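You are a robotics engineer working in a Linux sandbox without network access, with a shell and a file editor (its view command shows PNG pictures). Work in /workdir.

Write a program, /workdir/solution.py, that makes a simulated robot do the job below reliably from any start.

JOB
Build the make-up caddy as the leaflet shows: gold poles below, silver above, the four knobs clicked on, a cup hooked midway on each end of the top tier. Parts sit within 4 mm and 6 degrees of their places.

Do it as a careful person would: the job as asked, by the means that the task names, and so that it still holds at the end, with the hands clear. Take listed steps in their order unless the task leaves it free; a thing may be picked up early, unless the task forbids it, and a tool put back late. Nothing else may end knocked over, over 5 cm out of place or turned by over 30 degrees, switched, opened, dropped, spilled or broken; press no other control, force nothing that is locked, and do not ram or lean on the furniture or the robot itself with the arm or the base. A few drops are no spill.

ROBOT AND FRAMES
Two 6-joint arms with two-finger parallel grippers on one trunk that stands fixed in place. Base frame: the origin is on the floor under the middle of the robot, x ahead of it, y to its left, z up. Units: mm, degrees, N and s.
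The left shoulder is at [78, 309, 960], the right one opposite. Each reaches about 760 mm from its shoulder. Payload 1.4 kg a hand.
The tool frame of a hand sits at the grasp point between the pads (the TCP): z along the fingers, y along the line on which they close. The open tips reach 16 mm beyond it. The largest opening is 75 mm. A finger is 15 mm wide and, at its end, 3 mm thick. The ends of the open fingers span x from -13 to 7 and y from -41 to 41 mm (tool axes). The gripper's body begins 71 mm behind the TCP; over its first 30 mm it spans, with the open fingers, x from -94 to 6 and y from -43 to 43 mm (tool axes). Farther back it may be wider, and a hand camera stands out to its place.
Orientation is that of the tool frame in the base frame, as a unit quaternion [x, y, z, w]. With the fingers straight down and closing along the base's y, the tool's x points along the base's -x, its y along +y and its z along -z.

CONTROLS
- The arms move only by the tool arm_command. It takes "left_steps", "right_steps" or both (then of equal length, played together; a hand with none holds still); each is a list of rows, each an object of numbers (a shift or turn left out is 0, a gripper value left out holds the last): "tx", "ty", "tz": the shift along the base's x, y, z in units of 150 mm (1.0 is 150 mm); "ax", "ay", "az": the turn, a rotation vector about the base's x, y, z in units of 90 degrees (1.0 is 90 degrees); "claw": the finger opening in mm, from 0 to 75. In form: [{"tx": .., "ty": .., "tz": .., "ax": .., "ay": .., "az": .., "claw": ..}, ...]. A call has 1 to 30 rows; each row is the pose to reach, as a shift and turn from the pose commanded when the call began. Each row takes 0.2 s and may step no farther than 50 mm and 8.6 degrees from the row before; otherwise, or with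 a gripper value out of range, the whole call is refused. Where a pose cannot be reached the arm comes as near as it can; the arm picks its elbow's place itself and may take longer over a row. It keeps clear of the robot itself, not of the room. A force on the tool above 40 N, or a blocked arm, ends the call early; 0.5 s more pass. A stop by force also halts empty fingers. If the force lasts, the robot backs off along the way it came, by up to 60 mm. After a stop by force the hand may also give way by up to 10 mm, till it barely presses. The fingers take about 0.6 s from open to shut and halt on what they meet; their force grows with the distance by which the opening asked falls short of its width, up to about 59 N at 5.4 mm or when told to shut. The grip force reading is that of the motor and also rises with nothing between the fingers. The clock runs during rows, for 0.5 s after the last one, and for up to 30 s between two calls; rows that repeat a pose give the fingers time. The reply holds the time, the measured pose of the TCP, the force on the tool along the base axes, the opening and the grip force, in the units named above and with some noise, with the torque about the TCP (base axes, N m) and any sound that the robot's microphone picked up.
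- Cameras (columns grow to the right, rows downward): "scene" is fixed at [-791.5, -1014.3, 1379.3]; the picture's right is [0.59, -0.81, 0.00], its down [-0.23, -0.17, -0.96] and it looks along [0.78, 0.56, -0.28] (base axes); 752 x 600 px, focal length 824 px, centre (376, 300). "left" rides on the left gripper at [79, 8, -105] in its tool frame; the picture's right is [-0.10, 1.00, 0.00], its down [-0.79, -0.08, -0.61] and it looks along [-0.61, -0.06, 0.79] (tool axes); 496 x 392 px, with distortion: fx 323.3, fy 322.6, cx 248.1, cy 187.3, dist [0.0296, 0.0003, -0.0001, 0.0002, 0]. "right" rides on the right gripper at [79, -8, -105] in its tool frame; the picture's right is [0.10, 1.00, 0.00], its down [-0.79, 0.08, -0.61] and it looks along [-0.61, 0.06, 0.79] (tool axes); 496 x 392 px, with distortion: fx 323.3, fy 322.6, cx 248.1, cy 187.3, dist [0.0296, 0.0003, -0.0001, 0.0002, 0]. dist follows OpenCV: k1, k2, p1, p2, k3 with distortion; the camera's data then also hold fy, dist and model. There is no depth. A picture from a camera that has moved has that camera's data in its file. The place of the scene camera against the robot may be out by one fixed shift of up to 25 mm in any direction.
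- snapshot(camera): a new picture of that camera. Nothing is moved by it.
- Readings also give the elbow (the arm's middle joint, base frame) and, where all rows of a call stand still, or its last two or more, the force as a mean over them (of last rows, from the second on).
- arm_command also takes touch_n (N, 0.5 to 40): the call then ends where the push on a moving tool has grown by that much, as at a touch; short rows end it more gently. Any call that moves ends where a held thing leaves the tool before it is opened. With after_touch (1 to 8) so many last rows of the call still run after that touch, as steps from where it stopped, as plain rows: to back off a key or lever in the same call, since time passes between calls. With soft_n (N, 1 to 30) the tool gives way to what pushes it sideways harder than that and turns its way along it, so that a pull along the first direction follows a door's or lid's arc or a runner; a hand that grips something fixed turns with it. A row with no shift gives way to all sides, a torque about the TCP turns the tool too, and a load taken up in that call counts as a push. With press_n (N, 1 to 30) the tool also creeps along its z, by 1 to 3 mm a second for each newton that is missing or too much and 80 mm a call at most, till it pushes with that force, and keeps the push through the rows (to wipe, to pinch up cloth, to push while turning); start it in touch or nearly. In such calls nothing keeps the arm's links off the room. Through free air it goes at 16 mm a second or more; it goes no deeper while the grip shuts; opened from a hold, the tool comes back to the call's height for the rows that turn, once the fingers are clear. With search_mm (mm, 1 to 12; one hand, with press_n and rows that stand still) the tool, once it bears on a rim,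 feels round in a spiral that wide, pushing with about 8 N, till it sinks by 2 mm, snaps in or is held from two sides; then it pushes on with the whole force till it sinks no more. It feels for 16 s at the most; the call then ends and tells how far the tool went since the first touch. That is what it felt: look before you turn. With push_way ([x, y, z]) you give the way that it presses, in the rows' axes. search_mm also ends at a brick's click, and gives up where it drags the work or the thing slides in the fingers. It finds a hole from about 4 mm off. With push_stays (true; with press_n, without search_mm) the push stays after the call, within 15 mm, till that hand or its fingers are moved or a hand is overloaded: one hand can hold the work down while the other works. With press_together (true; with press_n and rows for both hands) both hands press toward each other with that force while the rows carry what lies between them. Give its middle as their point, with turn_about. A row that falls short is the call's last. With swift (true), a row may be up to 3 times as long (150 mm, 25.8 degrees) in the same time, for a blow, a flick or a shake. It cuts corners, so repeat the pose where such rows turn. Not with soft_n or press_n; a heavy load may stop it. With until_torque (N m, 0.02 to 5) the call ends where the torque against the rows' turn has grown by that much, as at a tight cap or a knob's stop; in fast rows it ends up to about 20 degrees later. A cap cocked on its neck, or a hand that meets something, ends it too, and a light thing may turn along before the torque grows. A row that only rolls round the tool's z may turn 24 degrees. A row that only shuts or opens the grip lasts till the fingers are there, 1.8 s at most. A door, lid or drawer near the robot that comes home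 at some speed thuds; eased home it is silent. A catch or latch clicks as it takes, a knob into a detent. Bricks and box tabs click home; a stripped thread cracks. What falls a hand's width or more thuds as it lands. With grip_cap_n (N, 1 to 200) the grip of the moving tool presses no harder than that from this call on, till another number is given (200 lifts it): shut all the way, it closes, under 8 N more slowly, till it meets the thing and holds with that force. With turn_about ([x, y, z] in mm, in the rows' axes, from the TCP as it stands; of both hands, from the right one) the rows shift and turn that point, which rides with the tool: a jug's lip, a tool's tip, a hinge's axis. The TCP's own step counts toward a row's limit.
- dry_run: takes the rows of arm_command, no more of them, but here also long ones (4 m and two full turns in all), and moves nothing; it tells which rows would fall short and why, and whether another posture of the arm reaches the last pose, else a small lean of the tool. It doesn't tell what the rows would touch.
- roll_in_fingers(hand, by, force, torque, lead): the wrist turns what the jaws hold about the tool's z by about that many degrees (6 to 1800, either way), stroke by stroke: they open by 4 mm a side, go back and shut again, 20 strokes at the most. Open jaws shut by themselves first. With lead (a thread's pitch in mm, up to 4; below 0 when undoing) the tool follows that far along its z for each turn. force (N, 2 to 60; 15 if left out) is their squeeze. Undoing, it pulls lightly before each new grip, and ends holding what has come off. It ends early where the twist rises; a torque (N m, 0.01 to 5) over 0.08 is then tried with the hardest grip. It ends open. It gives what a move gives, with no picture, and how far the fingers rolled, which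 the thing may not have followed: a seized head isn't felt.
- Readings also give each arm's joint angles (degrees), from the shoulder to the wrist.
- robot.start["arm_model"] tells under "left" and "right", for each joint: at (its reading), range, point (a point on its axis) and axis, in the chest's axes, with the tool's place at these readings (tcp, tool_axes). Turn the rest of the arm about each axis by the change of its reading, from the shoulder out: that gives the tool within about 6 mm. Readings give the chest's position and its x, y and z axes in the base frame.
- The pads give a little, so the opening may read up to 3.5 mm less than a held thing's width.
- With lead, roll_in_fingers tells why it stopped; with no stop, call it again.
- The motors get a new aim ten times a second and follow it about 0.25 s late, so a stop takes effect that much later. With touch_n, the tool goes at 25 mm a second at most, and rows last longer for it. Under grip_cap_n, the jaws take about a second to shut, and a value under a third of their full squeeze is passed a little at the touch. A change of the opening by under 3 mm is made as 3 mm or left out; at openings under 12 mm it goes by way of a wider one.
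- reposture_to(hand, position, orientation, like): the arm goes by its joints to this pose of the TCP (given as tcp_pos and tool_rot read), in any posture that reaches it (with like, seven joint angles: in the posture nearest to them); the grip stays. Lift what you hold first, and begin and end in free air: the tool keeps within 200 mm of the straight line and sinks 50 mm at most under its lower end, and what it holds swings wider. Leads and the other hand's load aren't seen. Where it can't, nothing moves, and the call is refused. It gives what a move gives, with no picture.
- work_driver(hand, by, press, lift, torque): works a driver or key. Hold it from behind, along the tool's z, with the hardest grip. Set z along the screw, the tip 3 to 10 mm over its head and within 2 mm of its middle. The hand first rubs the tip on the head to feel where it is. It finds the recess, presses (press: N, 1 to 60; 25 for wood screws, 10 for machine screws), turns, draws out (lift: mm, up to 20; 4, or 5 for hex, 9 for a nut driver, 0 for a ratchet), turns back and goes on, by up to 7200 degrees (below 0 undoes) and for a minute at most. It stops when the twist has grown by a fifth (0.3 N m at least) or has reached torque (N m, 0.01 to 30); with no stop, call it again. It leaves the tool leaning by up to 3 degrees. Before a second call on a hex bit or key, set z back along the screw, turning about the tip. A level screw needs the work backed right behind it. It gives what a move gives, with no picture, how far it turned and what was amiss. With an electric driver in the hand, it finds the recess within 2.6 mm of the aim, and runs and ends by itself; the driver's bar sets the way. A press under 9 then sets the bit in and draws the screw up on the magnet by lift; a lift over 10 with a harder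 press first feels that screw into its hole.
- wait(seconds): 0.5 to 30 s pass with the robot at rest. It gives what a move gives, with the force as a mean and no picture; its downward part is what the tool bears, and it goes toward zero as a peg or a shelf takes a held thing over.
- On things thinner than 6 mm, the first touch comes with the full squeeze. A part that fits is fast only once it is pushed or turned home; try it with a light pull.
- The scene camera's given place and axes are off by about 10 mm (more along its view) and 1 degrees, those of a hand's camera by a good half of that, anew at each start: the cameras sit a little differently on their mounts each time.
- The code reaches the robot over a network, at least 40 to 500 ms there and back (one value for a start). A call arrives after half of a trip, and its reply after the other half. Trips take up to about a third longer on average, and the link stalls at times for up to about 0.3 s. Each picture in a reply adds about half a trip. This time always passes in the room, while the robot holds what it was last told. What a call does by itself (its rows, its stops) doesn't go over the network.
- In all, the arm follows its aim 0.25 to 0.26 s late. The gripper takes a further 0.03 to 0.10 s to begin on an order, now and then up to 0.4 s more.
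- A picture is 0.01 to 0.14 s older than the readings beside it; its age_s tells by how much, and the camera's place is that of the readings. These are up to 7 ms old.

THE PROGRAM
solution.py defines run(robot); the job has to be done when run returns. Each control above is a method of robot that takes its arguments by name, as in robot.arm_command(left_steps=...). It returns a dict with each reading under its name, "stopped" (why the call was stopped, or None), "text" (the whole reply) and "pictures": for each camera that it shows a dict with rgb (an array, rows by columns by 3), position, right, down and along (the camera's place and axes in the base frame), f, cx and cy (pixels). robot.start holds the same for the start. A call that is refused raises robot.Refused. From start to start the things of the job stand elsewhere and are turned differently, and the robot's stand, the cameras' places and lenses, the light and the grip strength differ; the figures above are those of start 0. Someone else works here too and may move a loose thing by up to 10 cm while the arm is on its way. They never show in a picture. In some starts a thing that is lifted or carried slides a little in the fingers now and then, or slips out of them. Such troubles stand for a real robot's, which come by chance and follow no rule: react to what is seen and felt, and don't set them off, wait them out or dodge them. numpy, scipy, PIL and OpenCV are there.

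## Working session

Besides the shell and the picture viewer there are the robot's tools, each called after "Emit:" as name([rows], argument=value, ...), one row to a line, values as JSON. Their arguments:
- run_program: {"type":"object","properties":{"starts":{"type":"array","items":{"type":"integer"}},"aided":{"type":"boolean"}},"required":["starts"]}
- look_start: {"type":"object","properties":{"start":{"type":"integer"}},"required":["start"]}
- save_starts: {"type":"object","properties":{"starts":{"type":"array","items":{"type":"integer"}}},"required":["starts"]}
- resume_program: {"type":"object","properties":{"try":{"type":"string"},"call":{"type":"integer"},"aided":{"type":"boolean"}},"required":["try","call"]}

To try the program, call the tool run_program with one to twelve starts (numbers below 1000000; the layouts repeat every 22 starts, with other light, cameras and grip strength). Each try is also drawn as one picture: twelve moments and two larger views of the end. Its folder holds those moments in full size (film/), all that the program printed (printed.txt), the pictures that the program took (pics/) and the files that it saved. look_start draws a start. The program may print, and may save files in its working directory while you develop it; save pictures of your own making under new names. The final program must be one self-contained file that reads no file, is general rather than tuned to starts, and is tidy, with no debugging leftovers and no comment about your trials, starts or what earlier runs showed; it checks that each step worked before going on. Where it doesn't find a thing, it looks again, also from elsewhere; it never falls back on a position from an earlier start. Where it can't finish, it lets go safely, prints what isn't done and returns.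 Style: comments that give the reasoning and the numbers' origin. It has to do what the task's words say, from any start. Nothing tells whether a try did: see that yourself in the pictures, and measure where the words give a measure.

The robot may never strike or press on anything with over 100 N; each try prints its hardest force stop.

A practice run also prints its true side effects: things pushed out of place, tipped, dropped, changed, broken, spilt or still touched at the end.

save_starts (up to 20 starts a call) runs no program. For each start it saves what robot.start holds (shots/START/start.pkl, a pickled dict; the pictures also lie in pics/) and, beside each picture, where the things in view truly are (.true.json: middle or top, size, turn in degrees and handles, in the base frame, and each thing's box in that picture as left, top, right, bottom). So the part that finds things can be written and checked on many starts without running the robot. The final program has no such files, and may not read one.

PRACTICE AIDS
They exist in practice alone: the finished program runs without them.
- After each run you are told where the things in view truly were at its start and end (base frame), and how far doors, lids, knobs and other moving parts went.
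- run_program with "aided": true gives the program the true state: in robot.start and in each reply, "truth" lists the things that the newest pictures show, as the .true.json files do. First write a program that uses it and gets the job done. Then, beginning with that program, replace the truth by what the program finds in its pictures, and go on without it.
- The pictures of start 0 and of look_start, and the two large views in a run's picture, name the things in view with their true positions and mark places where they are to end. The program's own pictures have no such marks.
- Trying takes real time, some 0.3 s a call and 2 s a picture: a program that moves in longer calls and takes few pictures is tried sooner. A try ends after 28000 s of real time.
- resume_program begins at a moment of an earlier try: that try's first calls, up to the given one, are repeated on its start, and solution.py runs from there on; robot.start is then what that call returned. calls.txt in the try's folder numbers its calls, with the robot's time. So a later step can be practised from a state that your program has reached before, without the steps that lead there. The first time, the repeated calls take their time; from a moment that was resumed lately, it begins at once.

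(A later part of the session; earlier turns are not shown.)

```bash
cd /workdir; ls; ls dev dev/src; wc -l dev/src/*.py; cat dev/src/10_geometry.py dev/src/20_shapes.py
```

```text
dev
pics
runs
shots
solution.py
start0
tmp
dev:
__pycache__
ba.py
build.py
caddy.py
crop.py
dbg.py
e1.py
e2.py
e3.py
e4.py
ed.py
fake.py
lg.py
lib0.py
mont.py
runner.py
sim.py
src
summ.py
t1.py
t10.py
t11.py
t12.py
t13.py
t14.py
t15.py
t16.py
t17.py
t18.py
t19.py
t2.py
t20.py
t21.py
t22.py
t23.py
t24.py
t25.py
t26.py
t3.py
t30.py
t31.py
t32.py
t33.py
t34.py
t35.py
t36.py
t37.py
t38.py
t4.py
t5.py
t6.py
t7.py
t8.py
t9.py
top.py
vis0.py

dev/src:
10_geometry.py
20_shapes.py
30_filter.py
40_vision.py
50_finding.py
60_arm.py
70_planning.py
80_bench.py
90_job.py
   175 dev/src/10_geometry.py
   171 dev/src/20_shapes.py
   105 dev/src/30_filter.py
   245 dev/src/40_vision.py
   166 dev/src/50_finding.py
    67 dev/src/60_arm.py
   312 dev/src/70_planning.py
   365 dev/src/80_bench.py
   520 dev/src/90_job.py
  2126 total
"""Builds the three-tier make-up caddy with two soft arms and their hand cameras.

The arms' readings are centimetres off at the fingertips, and the fits are tighter than a
millimetre. So everything is done by sight: outlines of known parts are matched to the edges in
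the hand cameras' pictures, and one Kalman filter holds the parts' poses together with the errors
of the arms. While one hand fits a part, the other watches from the side.

Units are mm and degrees. A pose is a 4 x 4 matrix; most functions also take stacks of them.
"""
import collections
import copy
import functools
import itertools
import math

import cv2
import numpy as np
from scipy.sparse.csgraph import dijkstra
from scipy.spatial import cKDTree
from scipy.spatial.transform import Rotation

X, Y, Z = 0, 1, 2


# ---------------------------------------------------------------------------------------- poses

def shift(x=0.0, y=0.0, z=0.0):
    x, y, z = np.broadcast_arrays(x, y, z)
    T = np.tile(np.eye(4), x.shape + (1, 1))
    T[..., X, 3], T[..., Y, 3], T[..., Z, 3] = x, y, z
    return T


def turn(axis, degrees):
    a, i, j = np.radians(degrees), (axis + 1) % 3, (axis + 2) % 3
    T = np.tile(np.eye(4), np.shape(a) + (1, 1))
    T[..., i, i] = T[..., j, j] = np.cos(a)
    T[..., j, i], T[..., i, j] = np.sin(a), -np.sin(a)
    return T


def pose(axes, place):
    """The pose with these (nearly) square axes as its columns."""
    u, _, v = np.linalg.svd(axes)
    T = shift(*place)
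    T[:3, :3] = u @ v
    return T


def inverse(T):
    out = np.array(T)
    out[..., :3, :3] = np.swapaxes(T[..., :3, :3], -1, -2)
    out[..., :3, 3:] = -out[..., :3, :3] @ T[..., :3, 3:]
    return out


def apply(T, points):
    points = np.asarray(points, float)
    place = T[..., None, :3, 3] if points.ndim > 1 else T[..., :3, 3]
    return points @ np.swapaxes(T[..., :3, :3], -1, -2) + place


def twist(v):
    """The pose for a shift v[:3] and a rotation vector v[3:]."""
    T = shift(*v[:3])
    T[:3, :3] = cv2.Rodrigues(np.radians(np.asarray(v[3:], float)))[0]
    return T


def untwist(T):
    return np.r_[T[:3, 3], Rotation.from_matrix(T[:3, :3]).as_rotvec(degrees=True)]


def step_between(A, B):
    """The shift and the turn about A's origin that lead from A to B, in the outer axes."""
    return np.r_[B[:3, 3] - A[:3, 3], untwist(B @ inverse(A))[3:]]


def stepped(A, step):
    T = twist(np.r_[0, 0, 0, step[3:]]) @ A
    T[:3, 3] = A[:3, 3] + step[:3]
    return T


def adjoint(T):
    """Carries a small twist from T's own frame to the outer one."""
    R, out = T[:3, :3], np.zeros((6, 6))
    out[:3, :3] = out[3:, 3:] = R
    out[:3, 3:] = np.radians(cross(T[:3, 3], R.T).T)
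    return out


def cross(a, b):
    return a[..., [Y, Z, X]] * b[..., [Z, X, Y]] - a[..., [Z, X, Y]] * b[..., [Y, Z, X]]


def norm(v):
    return np.sqrt((v * v).sum(-1))


def unit(v):
    return v / (norm(v)[..., None] + 1e-9)


def grid(*ranges):
    """Every combination of the values, as one flat array for each range."""
    return [a.ravel() for a in np.meshgrid(*ranges, indexing="ij")]


# ------------------------------------------------------------------------------ the arms' build

# Lengths and ranges from robot.start["arm_model"]. The joints are counted so that both arms obey
# the same formulas: yaw, shoulder, elbow, wrist pitch, wrist side, roll.
SIDES = {"left": 1, "right": -1}
UPPER_ARM, FOREARM, ELBOW_BEND, WRIST, HAND, TCP_OFFSET = 264.0, 252.24, 13.76, 74.0, 166.3, 44.0
JOINT_AXES = (Z, Y, Y, Y, X, Z)
JOINT_LOW = np.array([-148, -88, ELBOW_BEND + 12, -88, -88, -118])   # the elbow never quite straight
JOINT_HIGH = np.array([148, 118, 175, 88, 88, 118])
DOWN = turn(Y, 180)
FLANGE_TO_TOOL = shift(-TCP_OFFSET, 0, -HAND) @ DOWN


def shoulder(side):
    return np.array([60.0, 300.0 * side, 960.0])


def link_steps(side, q):
    """From each joint's frame to the next."""
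    q = np.moveaxis(q, -1, 0)
    return [shift(*shoulder(side)) @ turn(Z, q[0]),
            shift(x=20) @ turn(Y, q[1]),
            shift(z=UPPER_ARM) @ turn(Y, q[2] - ELBOW_BEND),
            shift(z=FOREARM) @ turn(Y, q[3] + ELBOW_BEND - 180),
            shift(z=-WRIST) @ turn(X, q[4]),
            turn(Z, q[5])]


def link_frames(side, q):
    """The six joints' frames, and the tool's as the last."""
    return list(itertools.accumulate(link_steps(side, q) + [FLANGE_TO_TOOL], np.matmul))


def forward(side, q):
    return link_frames(side, q)[-1]


def backward(side, T):
    """The joints for a tool pose, elbow up. Out of reach, the elbow comes out straight."""
    flange = T @ inverse(FLANGE_TO_TOOL)
    x, y, z = np.moveaxis(flange[..., :3, 3] - shoulder(side), -1, 0)
    yaw = np.degrees(np.arctan2(y, x))
    M = turn(Z, -yaw) @ flange
    pitch = np.arctan2(M[..., 0, 2], M[..., 2, 2])
    out, up = np.hypot(x, y) - 20 + WRIST * np.sin(pitch), z + WRIST * np.cos(pitch)
    cosine = (out ** 2 + up ** 2 - UPPER_ARM ** 2 - FOREARM ** 2) / (2 * UPPER_ARM * FOREARM)
    elbow = np.arccos(np.clip(cosine, -1, 1))
    lean = np.arctan2(out, up) - np.arctan2(FOREARM * np.sin(elbow), UPPER_ARM + FOREARM * np.cos(elbow))
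    rest = np.degrees([lean, elbow, pitch - lean - elbow, np.arcsin(np.clip(-M[..., 1, 2], -1, 1)),
                       np.arctan2(M[..., 1, 0], M[..., 1, 1])])
    return np.stack([yaw, *rest], -1) + [0, 0, ELBOW_BEND, 180 - ELBOW_BEND, 0, 0]


def joint_margin(q):
    return np.minimum(q - JOINT_LOW, JOINT_HIGH - q).min(-1)


def pointing(heading, tilt):
    """Fingers that close level, tilted from straight down toward the heading, camera behind."""
    return turn(Z, heading) @ turn(Y, -np.asarray(tilt)) @ DOWN


def camera_mount(side):
    """The hand camera in the tool frame, as the task gives it."""
    axes = [[-0.0974 * side, 0.9952, 0], [-0.787, -0.077 * side, -0.612], [-0.609, -0.0598 * side, 0.7907]]
    return pose(np.transpose(axes), [79.3, 7.9 * side, -104.6])
# --------------------------------------------------------------------------------------- shapes

OUTLINE, BORE, CREASE = 1, 2, 3     # how an edge shows: against the background, dark inside, anyhow


class Shape:
    """A mesh of lofts. A loft is a list of (ring of points, how that ring shows as an edge); it runs
    from the underside outward, up and inward, so that all faces look out."""

    def __init__(self, *lofts):
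        points, faces, edges = [], [], []
        for loft in lofts:
            n, first_point, first_face = len(loft[0][0]), len(points), len(faces)
            for ring, _ in loft:
                points.extend(ring)
            for k, i in itertools.product(range(len(loft) - 1), range(n)):
                j, p, f = (i + 1) % n, first_point + k * n, first_face + k * n
                faces.append([p + i, p + j, p + n + j, p + n + i])
                edges.append([p + j, p + n + j, f + i, f + j, 0])
                if k:
                    edges.append([p + i, p + j, f + i, f - n + i, loft[k][1]])
        self.points, self.faces, self.edges = np.array(points), np.array(faces), np.array(edges)
        corners = self.points[self.faces]
        self.normals = cross(corners[:, 2] - corners[:, 0], corners[:, 3] - corners[:, 1])
        self.face_middles = corners.mean(1)
        self.middle = (self.points.min(0) + self.points.max(0)) / 2
        self.radius = norm(self.points - self.middle).max()

    def facing(self, eye):
        return ((eye - self.face_middles) * self.normals).sum(1) > 0

    def skin(self, spacing):
        """Points all over the surface, about this far apart."""
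        cloud = []
        for a, b, c, d in self.points[self.faces]:
            u, v = (np.linspace(0, 1, int(2 * length / spacing) + 2)
                    for length in (max(norm(b - a), norm(c - d)), max(norm(d - a), norm(c - b))))
            u, v = (w[:, None] for w in grid(u, v))
            cloud.append((a * (1 - u) + b * u) * (1 - v) + (d * (1 - u) + c * u) * v)
        cloud = np.concatenate(cloud)
        return cloud[np.unique(np.round(cloud / spacing), axis=0, return_index=True)[1]]


def round_loft(profile, at=(0, 0), n=20):
    """From (radius, height[, edge]) rows. The polygon is widened to the circle's mean radius."""
    a, widen = np.arange(n) * 2 * np.pi / n, 2 / (1 + math.cos(math.pi / n))
    ring = np.c_[np.cos(a), np.sin(a), np.zeros(n)] * widen
    return [(ring * max(r, 0.001) + [*at, z], sum(edge)) for r, z, *edge in profile]


def square_loft(half_x, half_y, radius, profile, at=(0, 0)):
    """A rectangle with round corners, from (inset, height[, edge]) rows; it is capped at both ends."""
    a = np.pi / 2 * np.add(*grid(range(4), np.linspace(0, 1, 4)))
    signs = np.repeat([(1, 1), (-1, 1), (-1, -1), (1, -1)], 4, axis=0)
    rings = []
    for inset, z, *edge in profile:
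        r = max(radius - inset, 0.01)
        xy = signs * [half_x - inset - r, half_y - inset - r] + r * np.c_[np.cos(a), np.sin(a)]
        rings.append((np.c_[xy + at, np.full(16, z)], sum(edge)))
    return capped(rings)


def capped(rings):
    first, last = ((r.mean(0) + 0.001 * (r - r.mean(0)), 0) for r in (rings[0][0], rings[-1][0]))
    return [first, *rings, last]


def box(x, y, z):
    """The eight corners for three (from, to) pairs."""
    return np.array(list(itertools.product(x, y, z)), float)


# ---------------------------------------------------------------------------------------- parts

# All sizes were measured by fitting these shapes to close pictures of the kit.
TRAY_X, TRAY_Y, WALL = 100.0, 60.0, 2.0                 # half sizes of the base and the tiers
CORNERS = [(88.0, 48.0), (-88.0, 48.0), (-88.0, -48.0), (88.0, -48.0)]   # the poles' axes
BASE_RIM, SOCKET_TOP, SOCKET_FLOOR, TIER_RIM, BOSS_TOP = 42.0, 40.5, 21.0, 25.5, 12.5
POLE_RADIUS, PIN_RADIUS = 7.0, 3.8
GOLD_SHOULDER, GOLD_TIP, SILVER_SHOULDER, SILVER_TIP = 89.0, 118.0, 65.3, 87.0
BALL_RADIUS, BALL_HEIGHT, STEM_RADIUS = 10.5, 25.5, 7.7
CUP_X, CUP_Y, CUP_RIM, HOOK_X, HOOK_TOP, LIP_END = 17.0, 22.2, 42.0, 25.1, 44.5, 28.0
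MAT_X, MAT_Y, MAT_THICKNESS, MAT_TOP = 160.0, 380.0, 9.0, 754.0
ROW_X, ROW_YS, PEG_YS = -115.0, (189.0, 241.0, 293.0, 345.0), (-75.0, -25.0, 25.0, 75.0)


def tray_shape(bottom, rim, boss):
    walls = square_loft(TRAY_X, TRAY_Y, 8, [(3, bottom), (0.9, bottom + 0.9), (0, bottom + 3), (0, rim),
                                            (WALL, rim), (WALL, bottom + 2)])
    return Shape(walls, *(round_loft([(0, bottom + 2), *boss, (0, boss[-1][1])], at, 16) for at in CORNERS))


def pole_shape(shoulder_height, tip):
    return Shape(round_loft([(0, 0), (POLE_RADIUS, 0), (POLE_RADIUS, shoulder_height, CREASE),
                             (PIN_RADIUS, shoulder_height), (PIN_RADIUS, tip - 2.3), (1.4, tip), (0, tip)]))


def knob_shape():
    arc = np.linspace(-math.acos(STEM_RADIUS / BALL_RADIUS), np.pi / 2, 12)
    ball = [(BALL_RADIUS * math.cos(a), BALL_HEIGHT + BALL_RADIUS * math.sin(a)) for a in arc]
    return Shape(round_loft([(0, 12), (4.2, 12), (4.2, 0, BORE), (STEM_RADIUS, 0), *ball]))


def cup_shape():
    """The hook is on the +x side: a plate on the rim, and a lip that hangs from it."""
    return Shape(square_loft(CUP_X, CUP_Y, 5, [(1, 0), (0, 1), (0, CUP_RIM), (2.8, CUP_RIM), (2.8, 2)]),
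                 square_loft(5.3, 18.4, 0.5, [(0, CUP_RIM), (0, HOOK_TOP)], (HOOK_X - 5.3, 0)),
                 square_loft(1.0, 18.4, 0.5, [(0, LIP_END), (0, CUP_RIM)], (HOOK_X - 1, 0)))


# A finger's cross sections in the tool frame: z, then x of its front and back, then y of its
# inner and outer face counted from the pad.
FINGER = np.array([(-62, 5, -75, 4, 24), (-45, 5, -63.7, 3.3, 22.7), (-9.4, 5.4, -30.5, 0.8, 7.6),
                   (16, 6.5, -7.2, -0.2, 2.4)])


def finger_shape(side):
    rings = [np.array([[front, side * outer, z], [back, side * outer, z], [back, side * inner, z],
                       [front, side * inner, z]])[::side] for z, front, back, inner, outer in FINGER]
    return Shape(capped([(ring, 0) for ring in rings]))


class Kind:
    """What all parts of one sort share. `colour` weighs red, green and blue so that the part stands out."""

    def __init__(self, name, shape, colour=None):
        self.name, self.shape, self.colour = name, shape, colour
        self.skin = shape.skin(2.5 if shape.radius < 200 else 100)


PINK, GOLDEN, GREEN, DARK = (1.5, -2.0, 0.5), (0.9, 0.4, -1.3), (-1.6, 1.6, 0.0), (-0.4, -0.4, -0.4)
BASE = Kind("base", tray_shape(15.5, BASE_RIM, [(10, 17.5), (10, 41), (8, 41), (6.9, 39.2, BORE), (6.9, 21)]), PINK)
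TIER = Kind("tier", tray_shape(0, TIER_RIM, [(8, 2), (8, BOSS_TOP), (3.9, BOSS_TOP, BORE), (3.9, 2.5)]))
GOLD = Kind("gold pole", pole_shape(GOLD_SHOULDER, GOLD_TIP), GOLDEN)
SILVER = Kind("silver pole", pole_shape(SILVER_SHOULDER, SILVER_TIP))
KNOB = Kind("knob", knob_shape(), PINK)
CUP = Kind("cup", cup_shape(), PINK)
MAT = Kind("mat", Shape(square_loft(MAT_X, MAT_Y, 0.1, [(0, -0.1), (0, 0)])), GREEN)
HOLDER = Kind("holder", Shape(round_loft([(0, 0), (12.7, 0), (12.7, 18), (0, 18)])), GOLDEN)
PEG = Kind("peg", Shape(round_loft([(0, 0), (3.8, 0), (3.8, 8), (0, 8)])), GOLDEN)
FINGERS = {side: Kind("finger", finger_shape(side), DARK) for side in (1, -1)}
BALL = unit(np.random.default_rng(0).normal(size=(100, 3)))         # points all over a unit sphere
BASE.skin = np.concatenate([BASE.skin] + [8 * BALL + [x, y, 8] for x, y in CORNERS])    # its grey feet


def arm_blocks(side, width):
    """Convex blocks that cover an arm, as (index into link_frames, corners)."""
    blocks = [(6, box((-94, 8), (-55, 55), (-101, -59))), (6, box((-80, -8), (-36, 36), (-190, -101))),
              (6, box((70, 100), (9 * side - 16, 9 * side + 16), (-134, -103))),
              (6, box((-8, 75), (-15, 15), (-130, -108))),
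              (3, box((-35, 75), (-35, 35), (-110, 30))), (2, box((-35, 75), (-35, 35), (-30, FOREARM))),
              (1, box((-35, 35), (-40, 40), (0, UPPER_ARM + 35))), (0, box((-50, 55), (-50, 50), (-110, 40)))]
    for s, k in itertools.product((1, -1), range(3)):
        blocks.append((6, FINGERS[s].shape.points[4 * k + 4:4 * k + 12] + [0, s * width / 2, 0]))
    return blocks


@functools.cache
def arm_balls(side, width):
    """Balls that fill an arm, as rows of (index into link_frames, x, y, z, radius)."""
    balls = [(6, x, y, -82, 21) for x in (-73, -43, -14) for y in (-28, 0, 28)]
    balls += [(6, 85, 9 * side + y, -119, 12) for y in (-7, 7)] + [(6, x, 6 * side, -119, 11) for x in (10, 28, 46, 64)]
    balls += [(6, -44, 0, -125, 36), (6, -44, 0, -165, 36), (3, 0, 0, 0, 45), (3, 0, 0, -70, 42), (3, 45, 0, -70, 42)]
    balls += [(2, -45 * (1 - k / 4), 0, FOREARM * k / 5, 45) for k in range(5)]
    balls += [(1, 0, 0, UPPER_ARM * k / 4, 50) for k in (2, 3, 4)]
    for z in (14.5, 11, 6, 0, -8, -18, -30, -44, -56):
        front, back, inner, outer = (np.interp(z, FINGER[:, 0], FINGER[:, k]) for k in range(1, 5))
        r = max(1.5, (outer - inner) / 2)
        for x, s in zip(*grid(np.linspace(front - r, back + r, 4 if z > -20 else 5), (1, -1))):
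            balls.append((6, x, s * (width / 2 + inner + r), z, r))
    return np.array(balls)
```

```bash
cd /workdir; cat dev/src/30_filter.py dev/src/40_vision.py
```

```text
# -------------------------------------------------------------------------- the Kalman filter

def spread(along, about):
    """A covariance from the standard deviations along and about x, y and z (one number for all three)."""
    return np.diag(np.r_[np.broadcast_to(along, 3), np.broadcast_to(about, 3)] ** 2.0)


class Belief:
    """The joint covariance of all uncertain poses, each with six numbers in its own frame."""

    def __init__(self):
        self.guesses, self.P = [], np.zeros((0, 0))

    def saved(self):
        return [guess.T for guess in self.guesses], self.P.copy()

    def restore(self, saved):
        for guess, T in zip(self.guesses, saved[0]):
            guess.T = T
        self.P = saved[1].copy()

    def forget_from(self, count):
        del self.guesses[count:]
        self.P = self.P[:6 * count, :6 * count].copy()

    def follow(self, chain):
        """The pose at the end of a chain of poses and guesses, and how the state twists it."""
        T, J = np.eye(4), np.zeros((6, len(self.P)))
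        for link in chain:
            if isinstance(link, Guess):
                T = T @ link.T
                J[:, link.slot] = adjoint(T)
            else:
                T = T @ link
        return T, J


class Guess:
    """An uncertain pose."""

    def __init__(self, belief, T, covariance):
        self.belief, self.slot = belief, slice(len(belief.P), len(belief.P) + 6)
        belief.guesses.append(self)
        belief.P = np.pad(belief.P, (0, 6))
        self.reset(T, covariance)

    def reset(self, T, covariance):
        self.fade(0)
        self.T = T
        self.loosen(covariance)

    def fade(self, share):
        self.belief.P[self.slot] *= share
        self.belief.P[:, self.slot] *= share

    def loosen(self, covariance):
        self.belief.P[self.slot, self.slot] += covariance


def end_of(chain):
    T = np.eye(4)
    for link in chain:
        T = T @ (link.T if isinstance(link, Guess) else link)
    return T


class Thing:
    """A part, posed in the frame of what carries it: the mat, a hand or another part."""

    def __init__(self, belief, kind, parent, T, covariance):
        self.kind, self.parent, self.guess = kind, parent, Guess(belief, T, covariance)
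        self.seated = False         # whether it is home in its parent, so that they move as one

    def chain(self):
        return (self.parent.chain() if self.parent else []) + [self.guess]

    @property
    def T(self):
        return end_of(self.chain())

    @property
    def middle(self):
        return apply(self.T, self.kind.shape.middle)

    def doubt(self, along, about, frame=None):
        """A covariance along and about a frame's axes; by default the base's axes through the middle."""
        to_own = adjoint(inverse(self.T) @ (shift(*self.middle) if frame is None else frame))
        return to_own @ spread(along, about) @ to_own.T

    def loosen(self, *doubt):
        self.guess.loosen(self.doubt(*doubt))

    def put(self, parent, T, *doubt):
        """Starts anew at T, carried by this parent."""
        self.parent = parent
        self.guess.reset(inverse(parent.T) @ T, spread(0, 0))
        self.loosen(*doubt)

    def root(self):
        """What moves when this thing is pushed. A cup slides along the wall that it hangs on."""
        return self.parent.root() if self.seated and self.kind is not CUP else self

    def rides_on(self, other):
        return self is other or self.parent is other or (
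            isinstance(self.parent, Thing) and self.parent.rides_on(other))
# ------------------------------------------------------------------------------------- pictures

class View:
    """A hand camera's picture, with the chain that poses the camera and what the arms hide in it."""

    def __init__(self, picture, balance, chain, blocks):
        self.chain = chain
        self.height, self.width = picture["rgb"].shape[:2]
        self.f, self.c = np.array([picture["f"], picture["fy"]]), np.array([picture["cx"], picture["cy"]])
        self.k1 = picture["dist"][0]
        self.rgb = picture["rgb"] * balance
        self.soft, self.chroma = cv2.GaussianBlur(self.rgb, (0, 0), 0.8), chroma(self.rgb)
        self.free_depth = np.full((self.height, self.width), 1e4, np.float32)
        to_camera = inverse(self.T)
        for corners in (apply(to_camera, block) for block in blocks):
            if norm(corners.mean(0)) > 35:          # not this camera's own housing
                self.cover(corners)
        # Their own edges must not be taken for a part's, so the arms hide 3 px more all round.
        self.free_depth = cv2.erode(self.free_depth, np.ones((7, 7), np.uint8))

    @property
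    def T(self):
        return end_of(self.chain)

    def cover(self, corners):
        a, b = np.array(list(itertools.combinations(corners, 2))).transpose(1, 0, 2)
        cloud = np.concatenate([a + t * (b - a) for t in np.linspace(0, 1, 9)])
        cloud = cloud[cloud[:, Z] > 8]
        if len(cloud) > 2:
            mask = np.zeros(self.free_depth.shape, np.uint8)
            cv2.fillConvexPoly(mask, cv2.convexHull(self.pixels(cloud).round().astype(np.int32)), 1)
            self.free_depth[mask > 0] = np.minimum(self.free_depth[mask > 0], cloud[:, Z].min())

    def pixels(self, seen):
        """Where points in the camera's frame show. Of the distortion only k1 amounts to anything."""
        xy = seen[..., :2] / np.maximum(seen[..., 2:], 1)
        return self.c + self.f * xy * (1 + self.k1 * np.minimum((xy * xy).sum(-1, keepdims=True), 1.5))

    def rays(self, pixels):
        xy = (pixels - self.c) / self.f
        return np.c_[xy / (1 + self.k1 * (xy * xy).sum(-1, keepdims=True)), np.ones(len(xy))]

    def shows(self, pixels, depth):
        column, row = np.moveaxis(pixels.round().astype(int), -1, 0)
        inside = (column > 3) & (row > 3) & (column < self.width - 4) & (row < self.height - 4) & (depth > 20)
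        return inside & (depth < self.free_depth[row * inside, column * inside])


def sample(image, pixels):
    pixels = pixels.astype(np.float32)
    return cv2.remap(image, pixels[..., 0], pixels[..., 1], cv2.INTER_LINEAR, borderMode=cv2.BORDER_REPLICATE)


def chroma(rgb):
    """Red and blue against green, as logarithms: shade does not change them."""
    soft = cv2.GaussianBlur(rgb, (0, 0), 1.0) + 8
    return np.log(soft[..., 0] / soft[..., 1]), np.log(soft[..., 2] / soft[..., 1])


def white_balance(pictures):
    """Gains that take out a camera's colour cast: the bright, nearly grey pixels are table and wall."""
    rgb = np.concatenate([picture["rgb"] for picture in pictures]).astype(np.float32)
    (red, blue), light = chroma(rgb), rgb.mean(2)
    grey = (light > np.percentile(light, 60)) & (light < 250) & (abs(red) < 0.25) & (abs(blue) < 0.3)
    return np.exp(np.float32([-np.median(red[grey]), 0, -np.median(blue[grey]) - 0.05]))


# -------------------------------------------------------------- matching outlines to pictures

CLEAR = 0.08        # a step of this share of the light is a sure edge
CHANCE = 0.35       # the share of a misplaced outline that still meets some edge


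def front_triangles(shape, seen_pose):
    faces = shape.faces[shape.facing(inverse(seen_pose)[:3, 3])]
    return apply(seen_pose, shape.points)[np.r_[faces[:, [0, 1, 2]], faces[:, [0, 2, 3]]]]


def behind(triangles, points):
    """Which points lie over 1 mm behind one of the triangles; all in the camera's frame."""
    a, b, c = triangles.transpose(1, 0, 2)
    rays, inside = points.astype(np.float32), True
    for p, q in ((a, b), (b, c), (c, a)):
        inside = inside & (rays @ cross(p, q).T.astype(np.float32) < 0)
    i, j = np.nonzero(inside)
    normal = cross(b[j] - a[j], c[j] - a[j])
    share = (normal * a[j]).sum(1) / (normal * points[i]).sum(1)
    hidden = np.zeros(len(points), bool)
    hidden[i[(1 - share) * norm(points[i]) > 1]] = True
    return hidden


class Sighting:
    """The edge points that one thing should show in one view, and the edges found near them."""

    def __init__(self, view, thing, seen_pose, own_triangles, other_triangles):
        self.view, self.thing, shape = view, thing, thing.kind.shape
        front = shape.facing(inverse(seen_pose)[:3, 3])
        start, end, face, other_face, shows_as = shape.edges.T
        rim = front[face] != front[other_face]
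        corners = apply(seen_pose, shape.points)
        used = np.flatnonzero(rim | ((shows_as > 0) & front[face]))
        # One point every 3 px or so; the long outlines need fewer.
        a, b = corners[start[used]], corners[end[used]]
        depth = np.maximum((a[:, Z] + b[:, Z]) / 2, shape.radius)
        length = np.minimum(norm(view.pixels(a) - view.pixels(b)), norm(a - b) * view.f[0] / depth)
        marks = np.arange(1.5, length.sum(), np.clip(shape.radius / 25, 3, 6))
        k = np.searchsorted(np.cumsum(length), marks)
        points = a[k] + ((np.cumsum(length)[k] - marks) / length[k])[:, None] * (b - a)[k]
        pixels, edge = view.pixels(points), used[k]
        along = unit(view.pixels(points + 0.5 * unit(b - a)[k]) - pixels)
        across = np.c_[-along[:, 1], along[:, 0]]
        outward = across * np.where(front[face[edge]], 1, -1)[:, None]
        keep = view.shows(pixels, points[:, Z])
        keep[keep] = ~behind(np.concatenate([own_triangles, *other_triangles]), points[keep])
        outline = keep & rim[edge]
        outline[outline] = ~behind(own_triangles, 3000 * view.rays((pixels + 2 * outward)[outline]))
        keep &= outline | (shows_as[edge] > 0)
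        self.points = apply(inverse(seen_pose), points[keep])
        self.pixels, self.depth = pixels[keep], points[keep, Z]
        self.normals = np.where(outline[:, None], outward, across)[keep]
        self.shows_as = np.where(outline, OUTLINE, shows_as[edge])[keep]

    def strength(self, rise, level, shows_as):
        """How much the rises in colour along the normals look like the expected edges, as a share of the light."""
        brighter = rise.mean(2)
        strength = np.sqrt(brighter ** 2 + 2 * ((rise - brighter[..., None]) ** 2).sum(2))
        strength[shows_as == BORE] = brighter[shows_as == BORE]
        outline, colour = shows_as == OUTLINE, self.thing.kind.colour
        if colour is GOLDEN:        # metal is nearly black at its rim, so its tint counts rather than its light
            inside, outside = ((rgb @ colour) / (rgb.mean(2) + 3) for rgb in (level - rise / 2, level + rise / 2))
            strength[outline] *= np.clip((inside - outside)[outline] / 0.4, 0.2, 1)
        elif colour:
            strength[outline] = -rise[outline] @ colour
        return strength / (level.mean(2) + 25)

    def votes(self, motions):
        """For each motion of the thing, how many more of its points then lie near edges than by chance."""
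        every = len(self.points) // 40 + 1
        seen = apply(inverse(self.view.T) @ motions @ self.thing.T, self.points[::every]).swapaxes(0, 1)
        pixels, normals = self.view.pixels(seen), self.normals[::every, None]
        before, after = (sample(self.view.soft, pixels + k * normals) for k in (-1.5, 1.5))
        clear = np.clip(self.strength(after - before, (after + before) / 2, self.shows_as[::every]) / CLEAR, 0, 1)
        return every * ((clear - CHANCE) * self.view.shows(pixels, seen[..., Z])).sum(0)

    def search(self, reach):
        """Finds for each point the likeliest edge within `reach` px along its normal."""
        half = int(max(2, reach / 2.5))                 # the filter's half width, in half pixels
        offsets = np.arange(-2 * math.ceil(reach) - half - 2, 2 * math.ceil(reach) + half + 3) / 2
        line = self.pixels[:, None] + offsets[:, None] * self.normals[:, None]
        along = (self.normals[:, ::-1] * [-1.2, 1.2])[:, None]
        profile = sum(sample(self.view.rgb, line + k * along) for k in (-1, 0, 1)) / 3
        sums = np.cumsum(np.pad(profile, ((0, 0), (1, 0), (0, 0))), 1)
        before, after = sums[:, half:-half - 1] - sums[:, :-2 * half - 1], sums[:, 2 * half + 1:] - sums[:, half + 1:-half]
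        offsets, line = offsets[half:-half], line[:, half:-half]
        strength = self.strength((after - before) / half, profile[:, half:-half], self.shows_as)
        left, middle, right = strength[:, :-2], strength[:, 1:-1], strength[:, 2:]
        peak = (middle >= left) & (middle > right) & (middle > 0.018)       # above the grain
        peak &= self.view.shows(line[:, 1:-1], self.depth[:, None])
        merit = peak * np.minimum(middle, 0.15) * np.exp(-0.5 * (offsets[1:-1] / (0.6 * reach)) ** 2)
        best = np.arange(len(merit)), merit.argmax(1)
        curve = np.minimum(left[best] - 2 * middle[best] + right[best], -1e-9)
        offset = offsets[1:-1][best[1]] + np.clip(0.25 * (left[best] - right[best]) / curve, -0.5, 0.5)
        self.found = self.pixels + offset[:, None] * self.normals
        self.weights = peak[best] * np.minimum(middle[best] / CLEAR, 1)
        self.reach = reach

    def geometry(self, belief):
        """The points in the camera's frame, their pixels' slopes by a twist of the thing, and its slope."""
        (camera, J_camera), (T, J_thing) = belief.follow(self.view.chain), belief.follow(self.thing.chain())
        seen_pose = inverse(camera) @ T
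        seen = apply(seen_pose, self.points)
        scaled = self.normals * self.view.f / seen[:, Z:]
        slope = np.c_[scaled, -(scaled * seen[:, :Z]).sum(1) / seen[:, Z]] @ seen_pose[:3, :3]
        slope = np.c_[slope, np.radians(cross(self.points, slope))]
        return seen, slope, adjoint(inverse(T)) @ (J_thing - J_camera)

    def doubt(self, belief):
        """By how many pixels the points may be off (one standard deviation)."""
        _, slope, J = self.geometry(belief)
        return np.sqrt(np.percentile(((slope @ (J @ belief.P @ J.T)) * slope).sum(1), 80) + 1e-9)

    def evidence(self, belief, tolerance):
        """The normal equations that this sighting adds. Points beyond the tolerance fade out."""
        seen, slope, J = self.geometry(belief)
        miss = ((self.view.pixels(seen) - self.found) * self.normals).sum(1)
        self.hits = (abs(miss) < 1.0) * np.minimum(2 * self.weights, 1)
        weights = self.weights / (1 + (miss / tolerance) ** 2) ** 2 / tolerance ** 2
        # Neighbouring points share their errors, so no sighting counts as more than 40 of them.
        weights *= min(1, 40 / (self.weights.sum() + 1e-9))
        # Blur makes outlines swell or shrink by some 0.25 px; that is solved for and dropped.
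        slope = np.c_[slope, self.shows_as == OUTLINE]
        H, g = slope.T @ (slope * weights[:, None]), slope.T @ (weights * miss)
        swell = H[:6, 6] / (H[6, 6] + 0.25 ** -2)
        return J.T @ (H[:6, :6] - np.outer(swell, H[6, :6])) @ J, J.T @ (g[:6] - swell * g[6])


def sightings(view, things, wanted):
    """The sightings of the wanted things; `things` maps all that may hide them to their poses."""
    order, seen_poses = list(things), inverse(view.T) @ np.array(list(things.values()))
    middles = np.array([apply(T, thing.kind.shape.middle) for thing, T in zip(order, seen_poses)])
    sizes = np.arcsin(np.minimum(1, [thing.kind.shape.radius for thing in order] / norm(middles)))
    triangles = functools.cache(lambda k: front_triangles(order[k].kind.shape, seen_poses[k]))
    found = []
    for k in np.flatnonzero(np.arccos(unit(middles)[:, Z]) - sizes < 0.8):      # half the picture's diagonal
        if order[k] in wanted:
            near = np.flatnonzero(np.arccos(unit(middles) @ unit(middles[k])) < sizes + sizes[k])
            others = [triangles(j) for j in near if j != k and order[j].kind is not MAT]
            found.append(Sighting(view, order[k], seen_poses[k], triangles(k), others))
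    return [s for s in found if len(s.points) >= 6]


def fit(belief, views, things, wanted, widest=30):
    """An iterated Kalman update by the outlines of the wanted things. The search for edges begins as
    wide as the doubt asks and narrows to 2 px. Gives the last sightings."""
    before, size = [g.T for g in belief.guesses], len(belief.P)
    change, limit, doubts = np.zeros(size), widest / 0.7, {}
    while True:
        poses = {thing: thing.T for thing in things}
        seen = [s for view in views for s in sightings(view, poses, wanted)]
        for s in seen:
            if (s.view, s.thing) not in doubts:
                doubts[s.view, s.thing] = 2 + 2.5 * s.doubt(belief)
        if not seen:
            return seen
        last = limit == 2
        limit = max(2, min(limit * 0.7, max(doubts.values())))
        for s in seen:
            s.search(min(limit, doubts[s.view, s.thing]))
        for narrowing in (1.0, 0.6, 0.4):
            H, g = map(sum, zip(*(s.evidence(belief, max(0.8, narrowing * s.reach)) for s in seen)))
            gain = np.eye(size) + belief.P @ H
            change = np.linalg.solve(gain, belief.P @ (H @ change - g))
            for guess, T in zip(belief.guesses, before):
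                guess.T = T @ twist(change[guess.slot])
        if last:
            P = np.linalg.solve(gain, belief.P)
            belief.P = (P + P.T) / 2
            return seen


def agreement(seen, *things):
    """The share of the things' edge points that lie on edges, and how many points there are."""
    hits = np.concatenate([[]] + [s.hits for s in seen if s.thing in things])
    return hits.sum() / max(len(hits), 1), len(hits)
```

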